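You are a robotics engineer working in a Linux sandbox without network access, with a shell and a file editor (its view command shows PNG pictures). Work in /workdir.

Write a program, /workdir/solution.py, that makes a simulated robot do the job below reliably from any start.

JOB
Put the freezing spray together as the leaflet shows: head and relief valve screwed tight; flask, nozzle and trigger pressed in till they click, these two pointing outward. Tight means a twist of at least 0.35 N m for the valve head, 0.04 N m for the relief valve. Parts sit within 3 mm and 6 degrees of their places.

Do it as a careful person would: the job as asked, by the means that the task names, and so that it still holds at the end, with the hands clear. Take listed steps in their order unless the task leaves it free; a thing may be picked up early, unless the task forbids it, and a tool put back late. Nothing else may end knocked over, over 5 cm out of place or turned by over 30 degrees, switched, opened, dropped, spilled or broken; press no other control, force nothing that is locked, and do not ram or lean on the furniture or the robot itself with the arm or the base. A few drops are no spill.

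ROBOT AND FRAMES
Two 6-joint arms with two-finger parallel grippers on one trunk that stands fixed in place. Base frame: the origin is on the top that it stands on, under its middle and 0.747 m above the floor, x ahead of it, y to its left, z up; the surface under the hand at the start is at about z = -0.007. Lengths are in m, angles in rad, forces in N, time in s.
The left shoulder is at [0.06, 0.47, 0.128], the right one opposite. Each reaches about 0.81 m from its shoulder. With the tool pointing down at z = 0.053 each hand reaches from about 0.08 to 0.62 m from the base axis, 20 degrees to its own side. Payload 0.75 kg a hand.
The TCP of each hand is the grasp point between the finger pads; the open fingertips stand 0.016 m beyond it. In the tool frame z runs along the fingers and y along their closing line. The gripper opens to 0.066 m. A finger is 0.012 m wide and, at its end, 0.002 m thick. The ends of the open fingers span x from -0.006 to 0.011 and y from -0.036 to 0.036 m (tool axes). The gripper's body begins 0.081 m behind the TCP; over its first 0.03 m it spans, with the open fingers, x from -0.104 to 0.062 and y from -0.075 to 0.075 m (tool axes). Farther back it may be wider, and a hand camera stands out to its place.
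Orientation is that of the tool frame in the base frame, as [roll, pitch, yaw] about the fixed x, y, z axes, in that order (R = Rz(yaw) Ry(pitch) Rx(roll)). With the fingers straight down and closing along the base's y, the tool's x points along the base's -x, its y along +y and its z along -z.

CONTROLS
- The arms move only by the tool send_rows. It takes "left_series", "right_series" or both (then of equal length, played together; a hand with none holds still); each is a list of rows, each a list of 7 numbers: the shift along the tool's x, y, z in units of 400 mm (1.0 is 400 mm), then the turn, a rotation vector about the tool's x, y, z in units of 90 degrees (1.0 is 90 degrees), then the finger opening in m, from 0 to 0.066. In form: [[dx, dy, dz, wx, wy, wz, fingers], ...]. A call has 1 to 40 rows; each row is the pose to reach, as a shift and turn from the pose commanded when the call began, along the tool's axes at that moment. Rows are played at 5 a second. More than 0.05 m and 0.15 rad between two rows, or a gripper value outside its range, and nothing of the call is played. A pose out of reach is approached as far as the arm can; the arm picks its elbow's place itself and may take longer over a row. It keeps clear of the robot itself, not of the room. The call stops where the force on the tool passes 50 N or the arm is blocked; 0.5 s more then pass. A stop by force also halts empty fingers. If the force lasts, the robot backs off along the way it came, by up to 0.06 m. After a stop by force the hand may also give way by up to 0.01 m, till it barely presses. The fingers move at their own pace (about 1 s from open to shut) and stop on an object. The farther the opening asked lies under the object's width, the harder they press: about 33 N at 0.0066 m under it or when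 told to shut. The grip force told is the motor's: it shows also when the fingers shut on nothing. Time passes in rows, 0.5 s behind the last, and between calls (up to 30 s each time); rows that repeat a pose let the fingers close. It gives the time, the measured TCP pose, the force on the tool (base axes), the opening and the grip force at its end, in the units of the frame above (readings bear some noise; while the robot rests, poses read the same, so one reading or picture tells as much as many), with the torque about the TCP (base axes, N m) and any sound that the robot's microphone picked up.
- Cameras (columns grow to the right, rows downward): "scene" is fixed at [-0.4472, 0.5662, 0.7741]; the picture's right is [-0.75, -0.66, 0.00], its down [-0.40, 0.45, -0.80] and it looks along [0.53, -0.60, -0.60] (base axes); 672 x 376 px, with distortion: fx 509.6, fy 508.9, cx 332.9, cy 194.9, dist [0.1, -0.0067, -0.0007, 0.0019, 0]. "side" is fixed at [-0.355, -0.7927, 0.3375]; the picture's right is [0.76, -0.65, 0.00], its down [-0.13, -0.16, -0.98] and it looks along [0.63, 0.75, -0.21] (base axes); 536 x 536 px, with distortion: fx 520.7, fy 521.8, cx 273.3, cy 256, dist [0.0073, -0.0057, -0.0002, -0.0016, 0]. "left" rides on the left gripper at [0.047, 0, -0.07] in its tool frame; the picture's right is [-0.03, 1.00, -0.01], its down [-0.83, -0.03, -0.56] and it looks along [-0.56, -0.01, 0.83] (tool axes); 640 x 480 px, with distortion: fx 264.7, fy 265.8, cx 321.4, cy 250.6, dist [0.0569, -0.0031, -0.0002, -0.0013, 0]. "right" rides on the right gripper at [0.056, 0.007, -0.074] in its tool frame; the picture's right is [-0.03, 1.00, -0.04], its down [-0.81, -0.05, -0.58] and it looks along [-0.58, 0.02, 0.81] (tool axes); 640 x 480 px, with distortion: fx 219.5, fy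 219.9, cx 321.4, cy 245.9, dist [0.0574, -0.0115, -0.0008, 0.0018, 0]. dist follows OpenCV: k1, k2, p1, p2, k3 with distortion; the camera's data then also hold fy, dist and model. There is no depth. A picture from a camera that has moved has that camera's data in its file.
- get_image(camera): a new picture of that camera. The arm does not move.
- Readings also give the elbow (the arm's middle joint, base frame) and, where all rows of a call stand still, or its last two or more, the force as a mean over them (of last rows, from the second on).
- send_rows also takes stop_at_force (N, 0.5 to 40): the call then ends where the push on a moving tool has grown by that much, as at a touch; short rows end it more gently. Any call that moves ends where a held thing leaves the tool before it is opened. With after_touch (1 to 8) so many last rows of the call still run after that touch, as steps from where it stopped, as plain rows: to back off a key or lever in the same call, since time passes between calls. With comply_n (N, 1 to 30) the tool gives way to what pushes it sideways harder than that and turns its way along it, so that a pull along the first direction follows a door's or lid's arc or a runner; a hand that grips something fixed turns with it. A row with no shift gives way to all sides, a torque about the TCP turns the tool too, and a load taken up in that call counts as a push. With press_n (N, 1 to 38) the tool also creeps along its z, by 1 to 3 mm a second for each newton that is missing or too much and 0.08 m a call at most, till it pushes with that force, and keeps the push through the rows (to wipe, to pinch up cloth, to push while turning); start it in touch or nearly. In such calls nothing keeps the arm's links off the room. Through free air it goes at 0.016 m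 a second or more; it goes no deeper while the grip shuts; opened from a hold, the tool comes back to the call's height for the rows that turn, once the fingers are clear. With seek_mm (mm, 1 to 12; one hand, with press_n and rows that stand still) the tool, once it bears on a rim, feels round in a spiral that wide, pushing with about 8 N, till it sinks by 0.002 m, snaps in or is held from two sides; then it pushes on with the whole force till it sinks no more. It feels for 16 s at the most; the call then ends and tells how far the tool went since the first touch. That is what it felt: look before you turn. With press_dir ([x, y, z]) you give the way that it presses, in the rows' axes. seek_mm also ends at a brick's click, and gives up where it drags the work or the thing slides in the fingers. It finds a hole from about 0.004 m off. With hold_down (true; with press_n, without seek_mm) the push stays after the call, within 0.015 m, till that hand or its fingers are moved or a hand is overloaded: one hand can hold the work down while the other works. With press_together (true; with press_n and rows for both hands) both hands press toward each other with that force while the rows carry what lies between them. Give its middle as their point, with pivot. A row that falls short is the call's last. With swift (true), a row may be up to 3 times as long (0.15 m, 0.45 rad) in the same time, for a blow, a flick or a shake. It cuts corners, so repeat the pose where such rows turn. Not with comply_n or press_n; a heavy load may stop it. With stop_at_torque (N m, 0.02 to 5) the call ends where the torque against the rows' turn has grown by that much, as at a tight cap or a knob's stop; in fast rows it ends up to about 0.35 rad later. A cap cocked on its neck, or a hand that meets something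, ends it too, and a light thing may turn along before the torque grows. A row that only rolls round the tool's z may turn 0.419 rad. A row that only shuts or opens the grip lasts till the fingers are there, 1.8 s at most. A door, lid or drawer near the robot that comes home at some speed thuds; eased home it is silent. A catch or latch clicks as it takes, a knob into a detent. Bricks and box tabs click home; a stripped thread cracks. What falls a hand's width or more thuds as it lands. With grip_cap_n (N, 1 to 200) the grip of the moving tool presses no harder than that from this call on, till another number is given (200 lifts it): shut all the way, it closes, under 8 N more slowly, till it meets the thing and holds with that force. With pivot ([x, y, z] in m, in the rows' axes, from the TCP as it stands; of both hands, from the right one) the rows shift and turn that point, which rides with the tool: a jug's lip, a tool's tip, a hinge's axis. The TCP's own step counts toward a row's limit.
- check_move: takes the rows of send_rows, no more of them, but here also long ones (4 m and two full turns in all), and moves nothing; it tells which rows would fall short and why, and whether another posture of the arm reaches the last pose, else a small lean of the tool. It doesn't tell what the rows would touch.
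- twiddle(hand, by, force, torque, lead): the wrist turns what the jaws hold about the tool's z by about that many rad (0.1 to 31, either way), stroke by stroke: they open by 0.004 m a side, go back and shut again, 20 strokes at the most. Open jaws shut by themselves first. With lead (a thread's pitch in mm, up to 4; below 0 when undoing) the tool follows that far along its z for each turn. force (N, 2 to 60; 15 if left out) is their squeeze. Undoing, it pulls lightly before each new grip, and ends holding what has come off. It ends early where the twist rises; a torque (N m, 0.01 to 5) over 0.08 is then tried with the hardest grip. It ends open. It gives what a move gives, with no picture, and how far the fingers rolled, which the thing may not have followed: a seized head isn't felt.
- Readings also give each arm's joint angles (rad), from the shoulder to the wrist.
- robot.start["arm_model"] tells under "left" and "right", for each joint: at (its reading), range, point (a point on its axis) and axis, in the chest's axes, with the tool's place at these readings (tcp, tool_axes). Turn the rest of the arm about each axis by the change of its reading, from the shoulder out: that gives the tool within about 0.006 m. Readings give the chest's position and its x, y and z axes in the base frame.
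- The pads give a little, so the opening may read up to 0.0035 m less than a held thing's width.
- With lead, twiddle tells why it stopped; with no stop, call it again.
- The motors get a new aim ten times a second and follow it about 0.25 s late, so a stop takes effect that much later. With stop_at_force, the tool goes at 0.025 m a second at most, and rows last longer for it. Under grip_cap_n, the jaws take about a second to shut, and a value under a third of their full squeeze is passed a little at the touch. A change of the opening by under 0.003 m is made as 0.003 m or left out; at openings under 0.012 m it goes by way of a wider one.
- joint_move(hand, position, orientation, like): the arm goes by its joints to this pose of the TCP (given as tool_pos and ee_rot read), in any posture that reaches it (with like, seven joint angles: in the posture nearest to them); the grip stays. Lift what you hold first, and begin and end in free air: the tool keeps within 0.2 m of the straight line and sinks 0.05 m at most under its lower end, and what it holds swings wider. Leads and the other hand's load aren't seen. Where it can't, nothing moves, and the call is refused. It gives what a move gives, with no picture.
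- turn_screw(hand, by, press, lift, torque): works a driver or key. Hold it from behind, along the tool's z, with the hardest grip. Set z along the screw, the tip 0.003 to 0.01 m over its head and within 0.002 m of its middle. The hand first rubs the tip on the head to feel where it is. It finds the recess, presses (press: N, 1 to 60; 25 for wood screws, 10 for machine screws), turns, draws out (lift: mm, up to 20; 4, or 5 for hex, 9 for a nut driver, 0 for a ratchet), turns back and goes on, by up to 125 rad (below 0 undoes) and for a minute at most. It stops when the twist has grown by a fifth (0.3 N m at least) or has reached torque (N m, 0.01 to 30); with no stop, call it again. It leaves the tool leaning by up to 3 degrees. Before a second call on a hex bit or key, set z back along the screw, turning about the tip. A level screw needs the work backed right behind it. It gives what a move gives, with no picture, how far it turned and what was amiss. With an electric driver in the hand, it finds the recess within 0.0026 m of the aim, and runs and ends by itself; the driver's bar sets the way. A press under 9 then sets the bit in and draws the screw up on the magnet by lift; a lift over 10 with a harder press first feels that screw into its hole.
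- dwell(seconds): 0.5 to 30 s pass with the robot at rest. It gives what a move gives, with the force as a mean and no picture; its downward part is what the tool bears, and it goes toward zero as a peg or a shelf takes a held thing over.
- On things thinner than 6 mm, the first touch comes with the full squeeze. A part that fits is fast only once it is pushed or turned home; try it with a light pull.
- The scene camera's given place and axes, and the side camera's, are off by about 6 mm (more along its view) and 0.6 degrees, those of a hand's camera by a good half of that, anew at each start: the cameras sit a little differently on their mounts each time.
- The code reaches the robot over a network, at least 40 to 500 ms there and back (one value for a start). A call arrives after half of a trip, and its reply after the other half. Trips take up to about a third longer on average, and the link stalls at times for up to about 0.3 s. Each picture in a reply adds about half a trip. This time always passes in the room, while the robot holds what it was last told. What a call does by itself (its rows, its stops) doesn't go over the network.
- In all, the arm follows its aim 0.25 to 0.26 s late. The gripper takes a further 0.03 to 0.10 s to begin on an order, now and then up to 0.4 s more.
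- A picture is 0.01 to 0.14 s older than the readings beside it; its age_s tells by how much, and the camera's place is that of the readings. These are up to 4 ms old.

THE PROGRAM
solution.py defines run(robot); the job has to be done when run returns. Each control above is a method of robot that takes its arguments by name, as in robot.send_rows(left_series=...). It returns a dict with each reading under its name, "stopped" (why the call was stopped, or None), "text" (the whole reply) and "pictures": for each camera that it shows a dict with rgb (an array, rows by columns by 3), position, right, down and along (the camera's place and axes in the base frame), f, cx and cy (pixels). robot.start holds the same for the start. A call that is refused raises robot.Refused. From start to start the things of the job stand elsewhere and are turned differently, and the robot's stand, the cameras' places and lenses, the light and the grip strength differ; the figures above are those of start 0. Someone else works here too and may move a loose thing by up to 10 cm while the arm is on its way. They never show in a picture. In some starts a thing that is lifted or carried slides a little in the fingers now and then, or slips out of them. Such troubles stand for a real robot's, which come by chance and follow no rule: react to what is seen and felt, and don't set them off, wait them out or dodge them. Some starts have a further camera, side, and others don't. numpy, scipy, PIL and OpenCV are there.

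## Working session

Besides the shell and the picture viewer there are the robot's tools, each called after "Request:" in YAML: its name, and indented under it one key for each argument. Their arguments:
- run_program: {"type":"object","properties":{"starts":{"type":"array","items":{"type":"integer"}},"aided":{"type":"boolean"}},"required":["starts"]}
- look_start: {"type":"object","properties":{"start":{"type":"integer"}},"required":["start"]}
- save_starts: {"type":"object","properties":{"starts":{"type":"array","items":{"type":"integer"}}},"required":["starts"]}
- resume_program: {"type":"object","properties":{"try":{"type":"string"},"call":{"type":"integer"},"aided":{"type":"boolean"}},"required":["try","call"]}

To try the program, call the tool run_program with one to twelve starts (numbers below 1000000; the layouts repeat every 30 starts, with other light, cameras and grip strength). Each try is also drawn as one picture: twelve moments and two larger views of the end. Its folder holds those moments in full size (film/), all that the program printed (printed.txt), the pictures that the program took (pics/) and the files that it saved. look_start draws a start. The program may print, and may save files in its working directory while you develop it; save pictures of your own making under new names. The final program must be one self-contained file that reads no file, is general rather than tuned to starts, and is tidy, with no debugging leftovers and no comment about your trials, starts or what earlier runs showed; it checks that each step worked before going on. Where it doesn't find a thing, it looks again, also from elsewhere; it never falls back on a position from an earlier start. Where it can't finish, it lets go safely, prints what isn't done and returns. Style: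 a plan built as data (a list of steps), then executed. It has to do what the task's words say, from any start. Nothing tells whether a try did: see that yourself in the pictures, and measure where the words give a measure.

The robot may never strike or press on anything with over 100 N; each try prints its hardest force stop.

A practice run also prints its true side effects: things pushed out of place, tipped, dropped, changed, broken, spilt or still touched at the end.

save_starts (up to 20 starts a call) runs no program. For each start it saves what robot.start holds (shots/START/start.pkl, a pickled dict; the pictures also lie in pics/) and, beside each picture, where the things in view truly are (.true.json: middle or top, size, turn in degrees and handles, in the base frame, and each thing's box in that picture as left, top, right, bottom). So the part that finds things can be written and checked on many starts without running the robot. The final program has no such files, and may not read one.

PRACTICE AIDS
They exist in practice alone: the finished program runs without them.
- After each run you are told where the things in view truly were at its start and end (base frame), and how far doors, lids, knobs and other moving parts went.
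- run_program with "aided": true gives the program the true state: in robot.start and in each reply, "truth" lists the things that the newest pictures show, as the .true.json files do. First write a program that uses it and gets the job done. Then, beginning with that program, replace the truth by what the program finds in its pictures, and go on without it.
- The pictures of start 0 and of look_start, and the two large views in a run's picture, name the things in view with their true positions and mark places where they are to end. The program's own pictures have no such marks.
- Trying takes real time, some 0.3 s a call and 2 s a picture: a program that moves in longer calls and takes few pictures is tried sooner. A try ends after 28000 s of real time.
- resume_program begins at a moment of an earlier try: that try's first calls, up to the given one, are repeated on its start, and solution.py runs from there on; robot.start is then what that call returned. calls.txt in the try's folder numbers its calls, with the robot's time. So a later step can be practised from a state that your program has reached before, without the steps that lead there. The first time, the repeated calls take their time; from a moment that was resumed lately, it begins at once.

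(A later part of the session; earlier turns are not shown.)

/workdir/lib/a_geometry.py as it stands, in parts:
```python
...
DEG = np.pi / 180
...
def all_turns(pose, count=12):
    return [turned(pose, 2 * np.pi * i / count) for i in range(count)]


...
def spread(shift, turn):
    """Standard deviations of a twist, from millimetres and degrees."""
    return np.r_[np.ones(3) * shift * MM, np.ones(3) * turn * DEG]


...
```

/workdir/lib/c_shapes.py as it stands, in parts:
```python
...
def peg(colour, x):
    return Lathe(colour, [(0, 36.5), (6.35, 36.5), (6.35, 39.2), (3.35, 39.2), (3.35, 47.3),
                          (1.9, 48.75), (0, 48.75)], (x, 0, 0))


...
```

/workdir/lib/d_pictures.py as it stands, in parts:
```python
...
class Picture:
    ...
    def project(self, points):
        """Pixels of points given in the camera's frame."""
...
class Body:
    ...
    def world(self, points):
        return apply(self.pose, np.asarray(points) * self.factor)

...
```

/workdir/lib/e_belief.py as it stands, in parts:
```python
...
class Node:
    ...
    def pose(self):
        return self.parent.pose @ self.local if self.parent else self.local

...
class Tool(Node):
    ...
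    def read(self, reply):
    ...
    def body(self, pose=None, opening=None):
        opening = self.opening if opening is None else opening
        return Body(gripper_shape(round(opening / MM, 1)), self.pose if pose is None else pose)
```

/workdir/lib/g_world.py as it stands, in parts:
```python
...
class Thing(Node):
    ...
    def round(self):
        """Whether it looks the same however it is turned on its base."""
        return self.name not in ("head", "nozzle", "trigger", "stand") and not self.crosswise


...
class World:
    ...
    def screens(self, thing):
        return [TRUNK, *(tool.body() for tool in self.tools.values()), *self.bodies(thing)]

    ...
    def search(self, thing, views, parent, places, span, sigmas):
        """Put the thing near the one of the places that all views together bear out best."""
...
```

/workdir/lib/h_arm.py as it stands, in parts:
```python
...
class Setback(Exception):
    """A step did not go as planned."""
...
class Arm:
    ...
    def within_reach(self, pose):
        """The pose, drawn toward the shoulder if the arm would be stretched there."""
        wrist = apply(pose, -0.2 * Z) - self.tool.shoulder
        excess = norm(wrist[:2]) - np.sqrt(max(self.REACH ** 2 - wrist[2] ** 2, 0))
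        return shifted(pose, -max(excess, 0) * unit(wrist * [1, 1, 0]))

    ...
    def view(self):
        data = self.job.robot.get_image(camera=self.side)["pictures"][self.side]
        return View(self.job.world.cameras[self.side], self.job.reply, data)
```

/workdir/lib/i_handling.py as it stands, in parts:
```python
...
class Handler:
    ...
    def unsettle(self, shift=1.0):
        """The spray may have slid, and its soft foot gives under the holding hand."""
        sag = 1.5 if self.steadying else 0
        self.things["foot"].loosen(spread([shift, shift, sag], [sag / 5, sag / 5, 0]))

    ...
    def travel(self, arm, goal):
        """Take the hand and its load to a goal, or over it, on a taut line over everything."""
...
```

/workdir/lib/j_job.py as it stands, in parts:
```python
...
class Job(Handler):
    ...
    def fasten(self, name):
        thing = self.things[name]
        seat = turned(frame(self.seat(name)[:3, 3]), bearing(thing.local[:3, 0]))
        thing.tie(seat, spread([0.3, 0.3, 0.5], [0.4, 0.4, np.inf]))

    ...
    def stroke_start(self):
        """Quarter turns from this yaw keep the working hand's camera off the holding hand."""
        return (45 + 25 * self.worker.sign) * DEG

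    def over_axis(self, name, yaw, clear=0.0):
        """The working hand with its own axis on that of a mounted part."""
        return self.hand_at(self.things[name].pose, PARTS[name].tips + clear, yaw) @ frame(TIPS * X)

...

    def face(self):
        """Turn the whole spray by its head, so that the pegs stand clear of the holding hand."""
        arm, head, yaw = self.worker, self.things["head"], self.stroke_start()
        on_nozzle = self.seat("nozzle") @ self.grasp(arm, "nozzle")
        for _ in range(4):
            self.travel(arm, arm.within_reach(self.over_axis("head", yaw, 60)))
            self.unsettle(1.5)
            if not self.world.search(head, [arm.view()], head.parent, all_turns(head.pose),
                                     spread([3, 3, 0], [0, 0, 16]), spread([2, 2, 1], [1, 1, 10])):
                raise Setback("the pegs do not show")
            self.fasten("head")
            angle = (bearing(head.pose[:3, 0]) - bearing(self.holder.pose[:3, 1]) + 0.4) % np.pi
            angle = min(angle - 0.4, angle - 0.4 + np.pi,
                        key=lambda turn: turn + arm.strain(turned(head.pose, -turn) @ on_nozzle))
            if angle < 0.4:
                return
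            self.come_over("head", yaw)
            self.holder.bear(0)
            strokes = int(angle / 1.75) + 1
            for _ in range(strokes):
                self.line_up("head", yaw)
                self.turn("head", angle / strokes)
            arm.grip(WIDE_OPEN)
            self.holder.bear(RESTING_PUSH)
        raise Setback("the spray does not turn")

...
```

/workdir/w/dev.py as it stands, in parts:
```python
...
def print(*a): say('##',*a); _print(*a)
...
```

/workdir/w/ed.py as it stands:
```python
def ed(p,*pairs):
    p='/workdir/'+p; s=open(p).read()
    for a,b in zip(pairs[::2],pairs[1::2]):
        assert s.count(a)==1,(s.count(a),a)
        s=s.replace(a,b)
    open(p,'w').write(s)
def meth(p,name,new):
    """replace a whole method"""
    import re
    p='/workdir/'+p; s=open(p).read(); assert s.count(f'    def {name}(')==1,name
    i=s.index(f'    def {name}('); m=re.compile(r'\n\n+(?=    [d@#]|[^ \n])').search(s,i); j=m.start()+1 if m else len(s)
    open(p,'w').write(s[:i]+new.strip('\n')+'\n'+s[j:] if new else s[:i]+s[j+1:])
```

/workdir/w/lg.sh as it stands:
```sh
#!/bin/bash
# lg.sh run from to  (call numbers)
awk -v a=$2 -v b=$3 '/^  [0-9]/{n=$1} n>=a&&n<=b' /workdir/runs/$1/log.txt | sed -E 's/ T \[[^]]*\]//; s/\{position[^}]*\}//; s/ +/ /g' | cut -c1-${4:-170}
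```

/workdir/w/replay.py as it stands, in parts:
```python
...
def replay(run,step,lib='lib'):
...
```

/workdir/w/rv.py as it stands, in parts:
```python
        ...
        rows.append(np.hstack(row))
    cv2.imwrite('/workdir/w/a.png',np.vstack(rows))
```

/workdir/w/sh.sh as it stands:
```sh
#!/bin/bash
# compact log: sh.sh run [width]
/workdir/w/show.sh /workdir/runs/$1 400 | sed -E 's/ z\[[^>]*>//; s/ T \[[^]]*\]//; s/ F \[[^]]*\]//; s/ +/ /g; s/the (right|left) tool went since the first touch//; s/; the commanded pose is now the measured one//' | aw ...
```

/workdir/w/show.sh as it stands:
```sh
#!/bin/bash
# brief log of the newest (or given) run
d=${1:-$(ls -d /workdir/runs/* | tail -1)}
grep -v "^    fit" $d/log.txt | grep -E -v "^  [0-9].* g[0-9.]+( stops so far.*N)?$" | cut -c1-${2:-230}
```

```bash
cd /workdir && for s in 160 176; do w/sh.sh 081_start$s 170 | awk '/^== 11/{f=1} f' | head -30; echo; done
```

```text
== 11 screw valve call 496 real 1928 k 0.971
in hand valve swing -75 [0.2 0.1 0.3] [ 0.4 -0.3] op -0.3
sink left 1.2 False
6 5 2 2 5 4 4 4 2 6 6 4 3 2 3 5 5 5 5 5 1 8 7 26 -5 21 
== 12 face call 595 real 2518 k 0.971
search head 1 True [123.6 -11.9 107.1] -121 <head [0.127, -0.013, 0.127] y-121.0 t0
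35 
search head 1 False [123.9 -11.8 108.5] -172 <head [0.125, -0.013, 0.128] y-169.0 t0
## Setback (turn the pegs clear of the holding hand): the pegs do not show
== None recover call 615 real 2637 k 0.971
== 12 face call 618 real 2648 k 0.971
search head 1 False [123.9 -11.8 108.5] -172 <head [0.125, -0.013, 0.128] y-169.0 t0
## Setback (turn the pegs clear of the holding hand): the pegs do not show
== None recover call 620 real 2652 k 0.971
== 12 face call 623 real 2662 k 0.971
search head 1 False [123.9 -11.8 108.5] -172 <head [0.125, -0.013, 0.128] y-169.0 t0
## Setback (turn the pegs clear of the holding hand): the pegs do not show
== None recover call 625 real 2667 k 0.971
== 12 face call 628 real 2677 k 0.971
search head 1 False [123.9 -11.8 108.5] -172 <head [0.125, -0.013, 0.128] y-169.0 t0
## Setback (turn the pegs clear of the holding hand): the pegs do not show
== None recover call 630 real 2682 k 0.971
== None give_up call 633 real 2691 k 0.971
## Not done: turn the pegs clear of the holding hand; press the trigger on, pointing outward; drop; press the nozzle on, pointing outward; check that the valve head is st
## 643 calls, 2734 s, cpu 123 s

== 11 screw valve call 409 real 1449 k 0.953
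in hand valve swing -75 [ 0.2 0. -0.8] [1.3 0.3] op -0.2
sink left 4.4 False
sink left 1.2 False
2 1 12 2 0 6 3 7 4 6 8 6 6 7 8 1 5 1 8 2 2 1 7 4 8 8 15 4 22 
== 12 face call 523 real 2133 k 0.953
search head 1 True [128.9 -12.3 105.1] -6 <head [0.124, -0.017, 0.128] y-6.0 t0
50 21 
search head 1 True [128.1 -13.3 105.5] -141 <head [0.123, -0.018, 0.127] y-141.0 t0
46 
search head 1 False [128.3 -13.4 106.7] -171 <head [0.123, -0.018, 0.128] y-166.0 t0
## Setback (turn the pegs clear of the holding hand): the pegs do not show
== None recover call 562 real 2358 k 0.953
== 12 face call 565 real 2370 k 0.953
search head 1 False [128.3 -13.4 106.7] -171 <head [0.123, -0.018, 0.128] y-166.0 t0
## Setback (turn the pegs clear of the holding hand): the pegs do not show
== None recover call 567 real 2375 k 0.953
== 12 face call 570 real 2387 k 0.953
search head 1 False [128.3 -13.4 106.7] -171 <head [0.123, -0.018, 0.128] y-166.0 t0
## Setback (turn the pegs clear of the holding hand): the pegs do not show
== None recover call 572 real 2392 k 0.953
== 12 face call 575 real 2403 k 0.953
search head 1 False [128.3 -13.4 106.7] -171 <head [0.123, -0.018, 0.128] y-166.0 t0
## Setback (turn the pegs clear of the holding hand): the pegs do not show
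== None recover call 577 real 2408 k 0.953
== None give_up call 580 real 2419 k 0.953
## Not done: turn the pegs clear of the holding hand; press the trigger on, pointing outward; drop; press the nozzle on, pointing outward; check that the valve head is st
## 590 calls, 2465 s, cpu 123 s
```

```bash
cd /workdir && cat lib/g_world.py
```

```text
# ---------------------------------------------------------------- the scene

TRUNK = Body(TRUNK_SHAPE, np.eye(4))


class Thing(Node):
    """A part of the spray, or the stand. It has no parent while its place is unknown."""

    def __init__(self, belief, name):
        super().__init__(belief)
        self.name, self.held_shape = name, SHAPES[name]

    @property
    def shape(self):
        return self.held_shape if isinstance(self.parent, Tool) else SHAPES[self.name]

    @property
    def crosswise(self):
        """Whether it has fallen over, or lies across the fingers."""
        return self.name in SIDE_HOLDS and abs(self.local[2, 2]) < 0.75

    @property
    def round(self):
        """Whether it looks the same however it is turned on its base."""
        return self.name not in ("head", "nozzle", "trigger", "stand") and not self.crosswise


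class Camera(Node):
    """A hand's camera. The dark grey fingers show how it sits, and what colour cast it has."""

    def __init__(self, belief, tool, data):
        picture, hand = Picture(data), tool.body(np.eye(4))
        super().__init__(belief, tool, inverse(tool.stated) @ picture.stated, spread(2.6, 0.2))
        slopes = -carried(self.local_slopes(), -self.local[:3, 3])
        prior = slopes @ belief.cov @ slopes.T + np.diag(spread(0.15, 0.1) ** 2)
        fit = Fit(picture, self.local, hand, (), prior)
        if fit.support > 0.6:
            belief.update(slopes, prior, fit.information, fit.pull)
        points = np.vstack([(solid.points + solid.points.mean(0)) / 2
                            for solid in hand.shape.solids if solid.colour == "black"])
        rgb = remap(picture.rgb, picture.project(apply(inverse(self.local), hand.world(points))))
        grey = rgb[rgb.sum(1) <= np.percentile(rgb.sum(1), 70)].mean(0) + 1
        self.cast = np.clip(grey / grey.mean(), 0.8, 1.2)


class View:
    """A hand camera's picture with the readings at which it was taken."""

    def __init__(self, camera, reply, data):
        self.camera, self.reply, self.picture = camera, reply, Picture(data, camera.cast)


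class World:
    """The places of the things and of the hands, kept up to date from the hands' pictures."""

    SIGHT = 0.42

    def __init__(self, start):
        self.belief = belief = Belief()
        self.size = belief.add([0.04])
        self.table = Node(belief, None, frame(-0.005 * Z))
        self.things = {name: Thing(belief, name) for name in SHAPES}
        self.tools = {side: Tool(belief, side, start) for side in ("left", "right")}
        self.cameras = {side: Camera(belief, tool, start["pictures"][side])
                        for side, tool in self.tools.items()}

    @property
    def scale(self):
        return 0.97 * np.exp(self.belief.mean[self.size[0]])

    @property
    def mm(self):
        """A millimetre of the shapes, in metres."""
        return self.scale * MM

    def read(self, reply):
        for tool in self.tools.values():
            tool.read(reply)

    def body(self, thing, pose=None):
        return Body(thing.shape, thing.pose if pose is None else pose, self.scale)

    def bodies(self, *but):
        return [self.body(thing) for thing in self.things.values()
                if thing.parent and thing not in but]

    def screens(self, thing):
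        return [TRUNK, *(tool.body() for tool in self.tools.values()), *self.bodies(thing)]

    def patch(self, view, camera, body, slack=0.0):
        """The pixels round a body; none if it is out of sight."""
        middle = apply(inverse(camera), body.world(body.shape.middle))
        reach = (view.picture.focal[0] * (body.shape.radius * body.scale * MM + slack) / middle[2]
                 if middle[2] > 0.01 and norm(middle) < self.SIGHT else 0)
        (left, top), (right, bottom) = (np.clip(view.picture.project(middle) + side, 0, 2000)
                                        .astype(int) for side in (-reach, reach))
        return view.picture.rgb[top:bottom, left:right]

    def fit(self, thing, view):
        """Fit the thing's outline near where it is believed to be; None if it is out of sight."""
        self.read(view.reply)
        camera, body = view.camera, self.body(thing)
        if not self.patch(view, camera.pose, body).size:
            return None
        ray = body.pose[:3, 3] - camera.pose[:3, 3]
        slopes = thing.slopes() - carried(camera.slopes(), ray)
        slopes[:3, self.size[0]] -= ray
        prior = slopes @ self.belief.cov @ slopes.T + self.model_error(body, ray)
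        fit = Fit.best(view.picture, camera.pose, body, self.screens(thing), prior)
        fit.slopes = slopes
        return fit

    @staticmethod
    def model_error(body, ray):
        """What a fit may be off by because the shape and its blurred edges are not quite true."""
        blur = np.hypot(0.1, 0.7 * norm(ray))
        error = np.diag(spread(blur, blur / body.shape.radius / DEG) ** 2)
        error[:3, :3] += np.outer(ray, ray) * (blur / body.shape.radius) ** 2
        return error

    def observe(self, thing, view, least=0.5):
        """Learn from a view that should show this share of a thing; tell how far it bears it out."""
        fit = self.fit(thing, view)
        if not fit or fit.seen < least or fit.length < 30:
            return 0.0
        if fit.support > 0.5:
            self.belief.update(fit.slopes, fit.prior, fit.information, fit.pull)
        return fit.support - 0.5

    def choose_shape(self, thing, view, shapes):
        """Give a held thing the one of some shapes that a view bears out best."""
        supports = []
        for shape in shapes:
            thing.held_shape = shape
            supports.append(self.fit(thing, view).support)
        thing.held_shape = shapes[np.argmax(supports)]

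    def lead(self, thing, view, places, span):
        """The pose within span of any of the places that a view bears out best, and how well."""
        self.read(view.reply)
        camera, screens = view.camera.pose, self.screens(thing)
        twists, found = (2 * SCATTER[:256] - 1) * span, []
        for place in places:
            body = self.body(thing, place)
            patch = self.patch(view, camera, body, span[0])[::2, ::2]
            if not all(likeness(colour, patch).sum() > 1
                       for colour in set(thing.shape.colours) - {"rough"}):
                continue
            outline = Outline(view.picture, camera, body, screens)
            if len(outline.index) > max(0.5 * outline.whole, 10):
                scores = edge_scores(view.picture, camera, outline, place[:3, 3], twists, 2)
                found.append((scores.max(), nudged(place, twists[scores.argmax()])))
        prior = np.diag(np.clip(span, spread([3, 3, 6], [2, 2, 0.1]), spread([3, 3, 6], 8)) ** 2)
        fits = [Fit(view.picture, camera, self.body(thing, pose), screens, prior)
                for _, pose in sorted(found, key=lambda item: -item[0])[:6]]
        return max([(fit.support * ramp(fit.seen, 0, 0.7), fit.body.pose) for fit in fits],
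                   key=lambda item: item[0], default=(0.0, None))

    def search(self, thing, views, parent, places, span, sigmas):
        """Put the thing near the one of the places that all views together bear out best."""
        leads = [self.lead(thing, view, places, span) for view in views]
        before = self.belief.copy()
        best = 0.22, thing.parent, thing.nominal, before
        for i in np.argsort([-score for score, _ in leads])[:4]:
            if leads[i][0] < 0.5 or best[0] > 0.9:
                break
            place = inverse(parent.pose) @ leads[i][1]
            thing.put(parent, place, sigmas)
            order = sorted(range(len(views)), key=lambda j: abs(j - i))
            merit = sum(self.observe(thing, views[j]) for j in order)
            if merit > best[0]:
                best = merit, parent, place, self.belief.copy()
            self.belief.restore(before)
        _, thing.parent, thing.nominal, belief = best
        self.belief.restore(belief)
        return belief is not before

    def locate(self, thing, views):
        """Search the views for a thing that stands on the table or on the stand."""
        name, stand, level = thing.name, self.things["stand"], self.table.pose[2, 3]
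        turn = [0, 0, 0 if thing.round else 16]
        span, sigmas = spread([27, 27, 0], turn), spread([15, 15, 0.3], turn)
        if thing is stand:
            span = spread([22, 22, 0], [0, 0, 8])
            places = [pose @ frame(-np.multiply(RESTS[guide], [1, 1, 0]) * self.mm)
                      for guide in ("ring", "valve") if self.things[guide].parent is self.table
                      for pose in all_turns(frame([*self.things[guide].pose[:2, 3], level]), 24)]
            if stand.parent:
                places += [shifted(stand.pose, [x, y, 0])
                           for x, y in product(np.linspace(-0.08, 0.08, 5), repeat=2)]
        elif name in ("tube", "nozzle", "trigger"):
            rest = stand.pose @ frame(np.multiply(RESTS[name], self.mm))
            places = all_turns(rest, 1 if thing.round else 12) if stand.parent else []
            sigmas = spread([8, 8, 1], [3, 3, turn[2]])
            if self.search(thing, views, self.table, places, span, sigmas):
                return True
            places = [shifted(place, [x, y, 0]) for place in places
                      for x, y in product((-0.045, 0, 0.045), repeat=2)]
        else:
            tiles = self.tiles(0)
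            if name in RESTS:
                tiles, sigmas[2] = self.tiles(0.01), 0.006
            elif stand.parent:
                tiles = [tile for tile in tiles if not self.floor_under(tile)]
            places = [pose for tile in tiles for pose in all_turns(tile, 1 if thing.round else 12)]
        return self.search(thing, views, self.table, places, span, sigmas)

    def locate_fallen(self, thing, views):
        """Search the views for a thing that lies on its side."""
        sides = [frame(0 * Z, rot(way * np.pi / 2 * X)) for way in (1, -1)[:2 - thing.round]]
        places = [pose @ side for tile in self.tiles(0.011) for pose in all_turns(tile, 18)
                  for side in sides]
        return self.search(thing, views, self.table, places, spread([27, 27, 0], [4, 4, 11]),
                           spread([12, 12, 6], [8, 8, 12]))

    def tiles(self, height):
        return [frame([x, y, self.table.pose[2, 3] + height])
                for x, y in product(np.arange(-0.08, 0.45, 0.05), np.arange(-0.5, 0.51, 0.05))]

    def floor_under(self, pose, rim=np.zeros((1, 3))):
        """How high the stand's plate or bars lie under a rim of points at a pose, in mm."""
        stand = self.body(self.things["stand"])
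        points = stand.local(apply(pose, rim * self.mm)) * [1, 1, 0]
        return max([top for top in (8, 15.9)
                    if stand.shape.blocks(points + (top - 1) * Z, points + (top + 1) * Z).any()],
                   default=0)

    def relief(self, tool, *but):
        """What stands in a hand's way."""
        robot = [TRUNK]
        for other in self.tools.values():
            robot += [Body(SHOULDER_SHAPE, frame(other.shoulder))] + [other.body()] * (other is not tool)
        return Relief(robot + self.bodies(*but), self.table.pose[2, 3])


class Relief:
    """How high things stand over each spot of the table."""

    CELL, CELLS = 0.002, 700

    def __init__(self, bodies, floor):
        heights = np.full((self.CELLS, self.CELLS), floor, np.float32)
        solids = [body.world(solid.points) for body in bodies for solid in body.shape.solids]
        for points in sorted(solids, key=lambda points: points[:, 2].max()):
            cv2.fillConvexPoly(heights, cv2.convexHull(self.cells(points)), points[:, 2].max())
        self.widened = {0: heights}

    def cells(self, points):
        return np.clip(points[:, :2] / self.CELL + self.CELLS / 2, 0, self.CELLS - 1).astype(np.int32)

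    def lack(self, points, margin):
        """How far each point would have to rise to top everything within a margin of it."""
        if margin not in self.widened:
            size = 2 * round(margin / self.CELL) + 1
            disc = cv2.getStructuringElement(cv2.MORPH_ELLIPSE, (size, size))
            self.widened[margin] = cv2.dilate(self.widened[0], disc)
        column, row = self.cells(points).T
        return self.widened[margin][row, column] - points[:, 2]
```

```bash
cd /workdir && export OMP_NUM_THREADS=1 OPENBLAS_NUM_THREADS=1; w/lg.sh 081_start160 595 616 | grep -n -i "image\|fit" | head; w/lg.sh 081_start176 550 563 | grep -i "image"; cat w/replay.py; cat lib/f_fitting.py
```

```text
8: fit 600r foot sup0.77 seen0.33 len272 m1.8 [ 1. -0.6 0.7 -0.1 -0.3 0. ]
9: fit 600r sleeve sup0.83 seen0.33 len178 m0.8 [-0.2 -0.1 0.7 0.1 0.1 0. ]
10: fit 600r head sup0.86 seen0.84 len508 m1.5 [-0.4 0. -0.3 -0.1 0.8 0.1]
11: fit 600r valve sup0.75 seen1.00 len107 m0.7 [ 0.2 0.1 -0.1 -0.2 0.2 0. ]
17: fit 606r foot sup0.78 seen0.33 len293 m0.8 [ 0.3 0.2 0.3 0.1 -0.1 0. ]
18: fit 606r sleeve sup0.83 seen0.32 len201 m0.7 [-0.1 -0.1 0.6 0. 0.1 0. ]
19: fit 606r head sup0.85 seen0.81 len590 m0.9 [ 0.1 -0. -0.4 0.2 0. 0.2]
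20: fit 606r valve sup0.68 seen1.00 len137 m2.0 [ 0.1 0.1 -1.2 -0. -0.3 0. ]
23: fit 609r foot sup0.86 seen0.31 len317 m0.5 [ 0.2 0.2 0.6 -0.1 -0. -0. ]
24: fit 609r sleeve sup0.83 seen0.29 len237 m1.3 [-0.2 -0.2 -0. 0.2 -0.2 -0. ]
# replay(run, step, lib): job restored at a checkpoint with a robot that gives the logged replies
import glob,pickle,sys,os
def replay(run,step,lib='lib'):
    os.makedirs('/tmp/rp',exist_ok=True); os.chdir('/tmp/rp'); [os.remove(f) for f in glob.glob('*.pkl')]
    G={'__name__':'builtins'}
    for f in sorted(glob.glob(f'/workdir/{lib}/*.py'))+['/workdir/w/dev.py']: exec(compile(open(f).read(),f,'exec'),G)
    d='/workdir/runs/'+run; L=pickle.load(open(d+'/log.pkl','rb')); cv2=G['cv2']
    F={c:sorted(glob.glob(f'{d}/pics/*_{c}.png'),key=lambda f:int(os.path.basename(f).split('_')[0])) for c in('left','right','scene','side')}
    for r in L:
        for c,p in r.get('pictures',{}).items(): p['file']=F[c].pop(0) if F[c] else None
    class R:
        Refused=KeyError; start=L[0]; i=pickle.load(open(f'{d}/ck_{step}.pkl','rb'))['call']
        def __getattr__(s,name):
            def f(**kw):
                s.i+=1; r=L[s.i]; assert r['call']==name,(s.i,name,r['call'])
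                return dict(r,pictures={c:dict(p,rgb=cv2.imread(p['file'])[...,::-1]) for c,p in r['pictures'].items()}) if name=='get_image' else r
            return f
    r=R(); return G,G['restore'](G['Spy'](r),run,step),r,L


# ---------------------------------------------------------------- finding a shape in a picture

SCATTER = qmc.Sobol(6, seed=1).random(512)
SCATTER_NORMAL = ndtri(0.005 + 0.99 * SCATTER)


def edge_scores(picture, camera, outline, pivot, twists, level, count=90):
    """How well the outline lies on edges of its colour, for each of many twists about pivot."""
    share = np.cumsum(outline.weights) / outline.weights.sum()
    chosen = np.searchsorted(share, (np.arange(count) + 0.5) / count)
    turns = camera[:3, :3].T @ Rotation.from_rotvec(twists[:, 3:]).as_matrix()
    points = ((outline.points[chosen] - pivot) @ turns.transpose(0, 2, 1)
              + apply(inverse(camera), pivot + twists[:, :3])[:, None])
    pixels = picture.project(points)
    inside = picture.contains(pixels)
    direction = np.round(bearing(outline.normals[chosen].T) / np.pi * 8) % 8
    pixels[..., 1] += direction * picture.size[1]
    scores = np.zeros(inside.shape)
    for colour in set(outline.colour[chosen]):
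        mine = outline.colour[chosen] == colour
        scores[:, mine] = remap(picture.edge_maps(colour)[level], pixels[:, mine] / 2 ** level)
    return (scores * inside).mean(1) / 255


class Fit:
    """Where a picture shows a body, as a twist from where it is expected with some covariance."""

    def __init__(self, picture, camera, body, screens, prior, breadth=1.3):
        self.picture, self.camera, self.body = picture, camera, body
        self.screens, self.prior = screens, prior
        self.twist = np.zeros(6)
        self.support = self.seen = self.length = 0.0
        if self.hunt(breadth):
            self.polish()

    @classmethod
    def best(cls, *setting):
        """The best of a wide search and, unless that is beyond doubt, of narrower ones."""
        fits = []
        for breadth in (1.3, 0.45, 0):
            fits.append(cls(*setting, breadth))
            if not 0.1 < fits[0].support < 0.85:
                break
        return max(fits, key=lambda fit: fit.support - 0.003 * fit.surprise ** 2)

    @property
    def pose(self):
        return nudged(self.body.pose, self.twist)

    def outline(self):
        body = Body(self.body.shape, self.pose, self.body.scale)
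        outline = Outline(self.picture, self.camera, body, self.screens)
        self.seen, self.length = len(outline.index) / max(outline.whole, 1), outline.lengths.sum()
        return outline if len(outline.index) >= 10 and self.length > 30 else None

    def hunt(self, breadth):
        """Try many twists within so many standard deviations, and narrow them down on the best."""
        outline = self.outline()
        if not outline:
            return False
        root = np.linalg.cholesky(self.prior)
        slopes = outline.slopes(self.pose) @ root * np.sqrt(2 / len(outline.index))
        _, sway, ways = np.linalg.svd(slopes, full_matrices=False)
        width, place = sway[0] * breadth, np.zeros(6)
        while width > 1:
            tries = SCATTER_NORMAL * np.minimum(width / (sway + 1e-9), breadth) @ ways
            level = int(np.clip(np.log2(width) - 0.3, 0, 4))
            scores = edge_scores(self.picture, self.camera, outline, self.pose[:3, 3],
                                 tries @ root.T, level)
            scores *= np.exp(-0.004 * norm(place + tries) ** 2)
            order = np.argsort(-scores)[:8]
            close = norm((tries[order] - tries[order[0]]) @ ways.T * sway) < 1.5 * width
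            place = place + tries[order[close]].mean(0)
            self.twist, width = root @ place, width * 0.65
            outline = self.outline()
            if not outline:
                return False
        return True

    def polish(self):
        """Pull the outline onto the nearest edges, and count how much of it they bear out."""
        for reach in (5, 3.5, 2.5, 2, 2):
            outline = self.outline()
            if not outline:
                return
            offsets, strength = self.picture.edge_offsets(outline.pixels, outline.normals, reach)
            trust = ramp(strength, 1.5, 4) * self.colouring(outline, offsets)
            weights = (trust * np.minimum(1, outline.lengths / 5) * (3 / reach) ** 2
                       / (1 + (2.5 * offsets / reach) ** 2) ** 2)
            slopes = outline.slopes(self.pose)
            self.information = slopes.T @ (slopes * weights[:, None])
            self.pull = slopes.T @ (weights * offsets) + self.information @ self.twist
            self.twist = self.prior @ np.linalg.solve(np.eye(6) + self.information @ self.prior,
                                                      self.pull)
        self.support = np.average(trust * ramp(abs(offsets), 1.6, 0.8), weights=outline.weights)

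    def colouring(self, outline, offsets):
        """How well the pixels just inside the edges fit the body's colours."""
        depths = offsets[:, None] - np.array([1, 2, 3])
        rgb = remap(self.picture.rgb,
                    outline.pixels[:, None] + outline.normals[:, None] * depths[..., None])
        fits = np.zeros(len(offsets))
        for colour in set(outline.colour):
            mine = outline.colour == colour
            fits[mine] = likeness(colour, rgb[mine]).max(1)
        return fits

    @property
    def surprise(self):
        return np.sqrt(self.twist @ np.linalg.solve(self.prior, self.twist))
```

```bash
cd /workdir && export OMP_NUM_THREADS=1 OPENBLAS_NUM_THREADS=1; grep get_image runs/081_start160/calls.txt | awk '$1+0>594 && $1+0<620' | cut -c1-60; grep get_image runs/081_start176/calls.txt | awk '$1+0>520 && $1+0<565' | cut -c1-60; sed -n 1,82p lib/c_shapes.py
```

```text
598 902.5 s get_image
600 912.3 s get_image
606 919.3 s get_image
609 923.4 s get_image
615 934.3 s get_image
526 846.8 s get_image
528 856.8 s get_image
531 860.6 s get_image
534 864.9 s get_image
538 872.5 s get_image
547 889.2 s get_image
549 892.9 s get_image
552 896.7 s get_image
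555 901.0 s get_image
562 913.0 s get_image


# ---------------------------------------------------------------- the things (mm)
# Each has its origin at the foot of its axis. Solids called "rough" only hide and hinder.

PEG_OFFSET, PIN, RIM = 16.9, 9.5, 127
RESTS = {"ring": (-74.7, -31, 15.9), "valve": (-5, -35, 8), "tube": (-50.3, 40, 11.85),
         "nozzle": (55.3, -35.1, 30), "trigger": (55.3, 40, 58)}


def peg(colour, x):
    return Lathe(colour, [(0, 36.5), (6.35, 36.5), (6.35, 39.2), (3.35, 39.2), (3.35, 47.3),
                          (1.9, 48.75), (0, 48.75)], (x, 0, 0))


SHAPES = {
    "foot": Shape(
        Lathe("black", [(0, 0), (49.45, 0), (49.45, 4.6), (30.6, 8), (30.6, 25.9), (24.2, 25.9),
                        (24.2, 8), (0, 8)], creases=(4, 5))),
    "flask": Shape(
        Lathe("mirror", [(0, 0), (22.4, 0), (23.9, 2.3), (23.9, 102), (0, 104)]),
        Lathe("steel", [(0, 103.5), (23.9, 103.5), (22.8, 104.9), (16.85, 104.9),
                        (16.85, 125.2), (14.2, 127), (13, 127), (11.8, 125.8), (11.8, 105),
                        (0, 105)], creases=(7,))),
    "sleeve": Shape(
        Lathe("blue", [(24.6, 0), (27.65, 0), (27.65, 75), (24.6, 75)], creases=(2, 3),
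              hollow=True)),
    "ring": Shape(
        Lathe("orange", [(17.45, 0), (23.3, 0), (23.3, 4.5), (17.45, 4.5)], hollow=True)),
    "tube": Shape(
        Lathe("brass", [(0, 0), (3, 0), (3, 92.7), (15.1, 92.7), (15.1, 95.2), (6.4, 95.2),
                        (6.4, 105), (0, 105)], creases=(6,))),
    "head": Shape(
        Lathe("black", [(0, 0), (25.5, 0), (25.8, 36.5), (0, 36.5)], creases=(2,)),
        peg("brass", PEG_OFFSET), peg("red", -PEG_OFFSET),
        Lathe("steel", [(0, 36.5), (2.9, 36.5), (2.9, 43.1), (1.9, 44.1), (0, 44.1)])),
    "valve": Shape(
        Lathe("rough", [(0, 0), (6.45, 0), (6.45, 12.8), (8.8, 12.8), (8.8, 26.9), (0, 26.9)]),
        rod("green", 7.4, 27.2, 30.8)),
    "nozzle": Shape(
        rod("brass", 6.8, 0, 20.8), rod("brass", 2.7, 19.8, 30.4),
        Lathe("brass", [(0, 2), (2.7, 2), (2.7, 48.1), (4.7, 48.1), (4.7, 56.8), (1.5, 64.3),
                        (0, 64.3)], (0, 0, 32.4), X)),
    "trigger": Shape(
        rod("red", 6.9, 0, 22),
        prism("red", [(2, 13.7), (20.2, 13.7), (20.9, 21.2), (2, 21.2)], 11.3),
        prism("red", [(17.2, 13.7), (20.9, 21.2), (25.9, 15.5), (38.5, -50), (33.7, -50)], 11.3)),
    "stand": Shape(
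        box("white", (-110, 110), (-65, 65), (0, 8)),
        rod("white", 15.9, 7, 104.3, (-50.3, 40, 0)),
        rod("white", 6, 7, 30, (55.3, -35.1, 0)), rod("white", 6, 7, 58, (55.3, 40, 0)),
        box("white", (92.7, 98.2), (-43.2, -27), (7, 59.8)),
        *(box("white", (x - 3.8, x + 3.8), (-56.8, -7.6), (7, 15.9)) for x in (-86.8, -62.6))),
}
OVAL_RINGS = [Shape(*SHAPES["ring"].solids, stretch=(1 + 0.8 * share, 1 - share, 1))
              for share in (0.1, 0.15, 0.2, 0.25)]

# The stretch by which a part is taken once it has fallen over: its middle, its line, its width.
SIDE_HOLDS = {"flask": ((0, 0, 80), Z, 47.8), "sleeve": ((0, 0, 55), Z, 55.3),
              "tube": ((0, 0, 101.5), Z, 12.8), "head": ((0, 0, 22), Z, 51.2),
              "valve": ((0, 0, 22), Z, 17), "nozzle": ((39, 0, 32.4), X, 5.4),
              "trigger": ((27.6, 0, -11), rot(-13 * DEG * Y) @ Z, 6.8)}

TRUNK_SHAPE = Shape(rod("rough", 52, 0, 45), rod("rough", 45, 0, 64), rod("rough", 34, 0, 105),
                    *(rod("rough", 17, 90 + 40 * i, 130 + 40 * i, (-4 - 16 * i, 0, 0))
                      for i in range(6)))
SHOULDER_SHAPE = Shape(rod("rough", 70, -128, 0))

FINGER_SECTIONS = [((-1.3, 8.6), (-0.1, 1.55), 16.8), ((-16.2, 16.6), (4.05, 20), -24),
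                   ((-26, 28), (6.5, 25), -49), ((-26, 29), (7, 30), -85)]


@lru_cache(maxsize=None)
def gripper_shape(opening):
    """The hand in its tool frame, at an opening in mm."""
    fingers = [Block(colour, [(x, side * (y + opening / 2), z)
                              for xs, ys, z in FINGER_SECTIONS[i:i + 2] for x in xs for y in ys])
               for side in (-1, 1) for i, colour in enumerate(("black", "rough", "rough"))]
    rail = box("rough", (-26, 26), (-75, 75), (-92, -68))
    housing = box("rough", (-106, 26), (-24, 24), (-138, -98))
    camera = box("rough", (66, 70), (-15, 15), (-90, -60))
    return Shape(*fingers, rail, housing, camera)
```

```bash
cd /workdir && export OMP_NUM_THREADS=1 OPENBLAS_NUM_THREADS=1; cat > /tmp/r1.py <<'E'
import sys; sys.path.insert(0,'/workdir/w')
from replay import *
import numpy as np, cv2
tl=[]
for run in ('081_start160','081_start176'):
    G,j,r,L=replay(run,12,'old/v081')
    W=G['World']; ol=W.lead; oo=W.observe
    def lead(s,thing,view,places,span):
        out=ol(s,thing,view,places,span); print('lead',round(out[0],2),round(G['bearing'](out[1][:3,0])*57.3), 'belief',round(G['bearing'](thing.pose[:3,0])*57.3), (out[1]-thing.pose)[:3,3].round(4))
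        cam=view.camera.pose; im=np.ascontiguousarray(view.picture.rgb[...,::-1]).astype(np.uint8)
        c=view.picture.project(G['apply'](G['inverse'](cam),thing.pose[:3,3]+[0,0,.03])).astype(int)
        im=cv2.resize((255*(im/255)**.7).astype(np.uint8),None,fx=3,fy=3,interpolation=cv2.INTER_CUBIC)
        o=G['Outline'](view.picture,cam,s.body(thing,out[1]),s.screens(thing))
        for p in o.pixels: cv2.circle(im,tuple(int(v) for v in (p+.5)*3),1,(0,255,255),-1)
        tl.append(im[3*c[1]-210:3*c[1]+210,3*c[0]-210:3*c[0]+210][::-1,::-1])
        return out
    def observe(s,thing,view,least=.5):
        m=oo(s,thing,view,least)
        if least==.5: print('  obs',thing.name,round(m,2))
        return m
    W.lead=lead; W.observe=observe
    try: j.face()
    except Exception as e: print(repr(e))
cv2.imwrite('/workdir/w/a.png',np.hstack([tl[1],tl[-2],tl[-1]]))
E
python /tmp/r1.py 2>&1 | tail -20
```

```text
lead 0.86 -137 belief -119 [-0. -0.  0.]
  obs head 0.36
TypeError("'NoneType' object is not subscriptable")
lead 0.76 0 belief -6 [-0.  0.  0.]
  obs head 0.26
lead 0.78 -138 belief -165 [-0.  0.  0.]
  obs head 0.29
TypeError("'NoneType' object is not subscriptable")
```

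View /workdir/w/a.png

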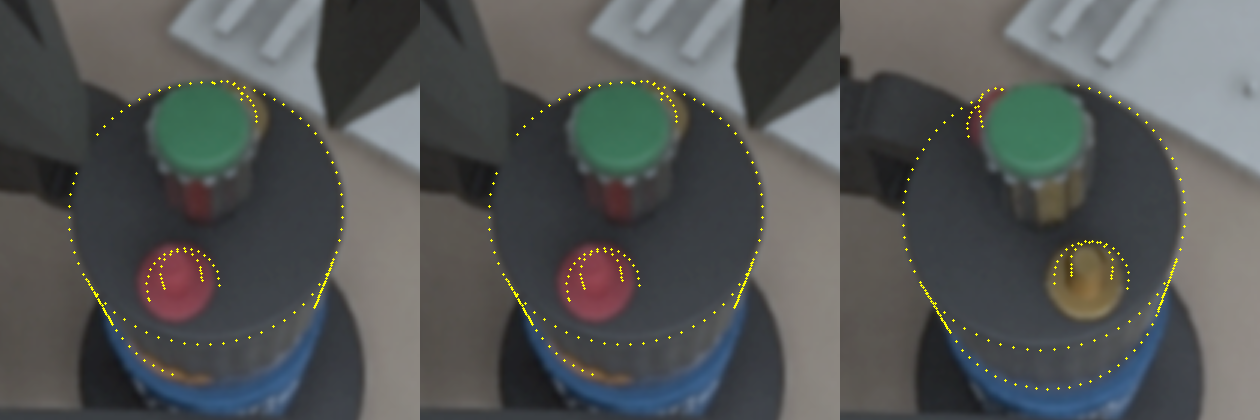

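```bash
cd /workdir && export OMP_NUM_THREADS=1 OPENBLAS_NUM_THREADS=1; cat > /tmp/e1.py <<'E'
exec(open('/workdir/w/ed.py').read())
p='/workdir/lib/j_job.py'
ed(p,'''            self.travel(arm, arm.within_reach(self.over_axis("head", yaw, 60)))
            self.unsettle(1.5)
            if not self.world.search(head, [arm.view()], head.parent, all_turns(head.pose),
                                     spread([3, 3, 0], [0, 0, 16]), spread([2, 2, 1], [1, 1, 10])):
                raise Setback("the pegs do not show")
            self.fasten("head")
''','''            self.sight_pegs()
''','''    def face(self):
''','''    def sight_pegs(self):
        """See how the head is turned; from one side the relief valve may hide a peg."""
        arm, head = self.worker, self.things["head"]
        for yaw in self.stroke_start() - np.array([0, 60, 30]) * DEG:
            self.travel(arm, arm.within_reach(self.over_axis("head", yaw, 60)))
            self.unsettle(1.5)
            if self.world.search(head, [arm.view()], head.parent, all_turns(head.pose),
                                 spread([3, 3, 0], [0, 0, 16]), spread([2, 2, 1], [1, 1, 10])):
                self.fasten("head")
                return
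        raise Setback("the pegs do not show")

    def face(self):
''')
E
python /tmp/e1.py; w/sh.sh 081_start161 200 | awk '/^== 14/{f=1} f' | head -30; w/ring2.py 081 2>&1 | tail -10
```

```text
== 14 drop nozzle call 613 real 2387 k 0.954
== 15 mount nozzle call 613 real 2387 k 0.954
in hand nozzle swing 144 [-0.8 -3.4 3.1] [-5.9 28.8] op -0.8
sink left 0.3 False
yaw -0.4 nozzle[ 37.7 -31.3 -172.5]y70t30
sink left -2.3 False
yaw -0.4 nozzle[ 37.7 -31.3 -172.5]y70t30
yaw -0.4 nozzle[ 37.7 -31.3 -172.5]y70t30
yaw -0.4 nozzle[ 37.7 -31.3 -172.5]y70t30
yaw -0.4 nozzle[ 37.7 -31.3 -172.5]y70t30
yaw -0.4 nozzle[ 37.7 -31.3 -172.5]y70t30
yaw -0.4 nozzle[ 37.7 -31.3 -172.5]y70t30
## Setback (press the nozzle on, pointing outward): the nozzle does not point outward
== None recover call 693 real 2766 k 0.955
== 15 mount nozzle call 697 real 2783 k 0.955
search nozzle 1 False [110. -18.3 141.5] -165 <nozzle [0.063, -0.03, 0.004] y-93.0 t30
search nozzle 1 False [110. -18.3 141.5] -165 <nozzle [0.063, -0.03, 0.004] y-93.0 t30
## Setback (press the nozzle on, pointing outward): the nozzle is not where it was
== None recover call 699 real 2790 k 0.955
search nozzle 1 False [16.1 0. 36.5] -0 <nozzle [0.063, -0.03, 0.004] y-93.0 t30
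search nozzle 1 False [16.1 0. 36.5] -0 <nozzle [0.063, -0.03, 0.004] y-93.0 t30
== 15 mount nozzle call 704 real 2810 k 0.955
search nozzle 4 False [16.1 0. 36.5] -0 <nozzle [0.063, -0.03, 0.004] y-93.0 t30
search nozzle 4 False [16.1 0. 36.5] -0 <nozzle [0.063, -0.03, 0.004] y-93.0 t30
search nozzle 4 False [16.1 0. 36.5] -0 <nozzle [0.063, -0.03, 0.004] y-93.0 t30
search nozzle 5 False [16.1 0. 36.5] -0 <nozzle [0.063, -0.03, 0.004] y-93.0 t30
search nozzle 5 False [16.1 0. 36.5] -0 <nozzle [0.063, -0.03, 0.004] y-93.0 t30
search nozzle 5 False [16.1 0. 36.5] -0 <nozzle [0.063, -0.03, 0.004] y-93.0 t30
## Setback (press the nozzle on, pointing outward): not found: nozzle
== None recover call 722 real 2964 k 0.955
bash: line 795: w/ring2.py: Permission deniedTraceback (most recent call last):
  File "/tmp/e1.py", line 3, in <module>
    ed(p,'''            self.travel(arm, arm.within_reach(self.over_axis("head", yaw, 60)))
    ~~^^^^^^^^^^^^^^^^^^^^^^^^^^^^^^^^^^^^^^^^^^^^^^^^^^^^^^^^^^^^^^^^^^^^^^^^^^^^^^^^^^^^^
                self.unsettle(1.5)
                ^^^^^^^^^^^^^^^^^^
    ...<18 lines>...
        def face(self):
        ^^^^^^^^^^^^^^^
    ''')
    ^^^^
  File "<string>", line 2, in ed
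FileNotFoundError: [Errno 2] No such file or directory: '/workdir//workdir/lib/j_job.py'
```

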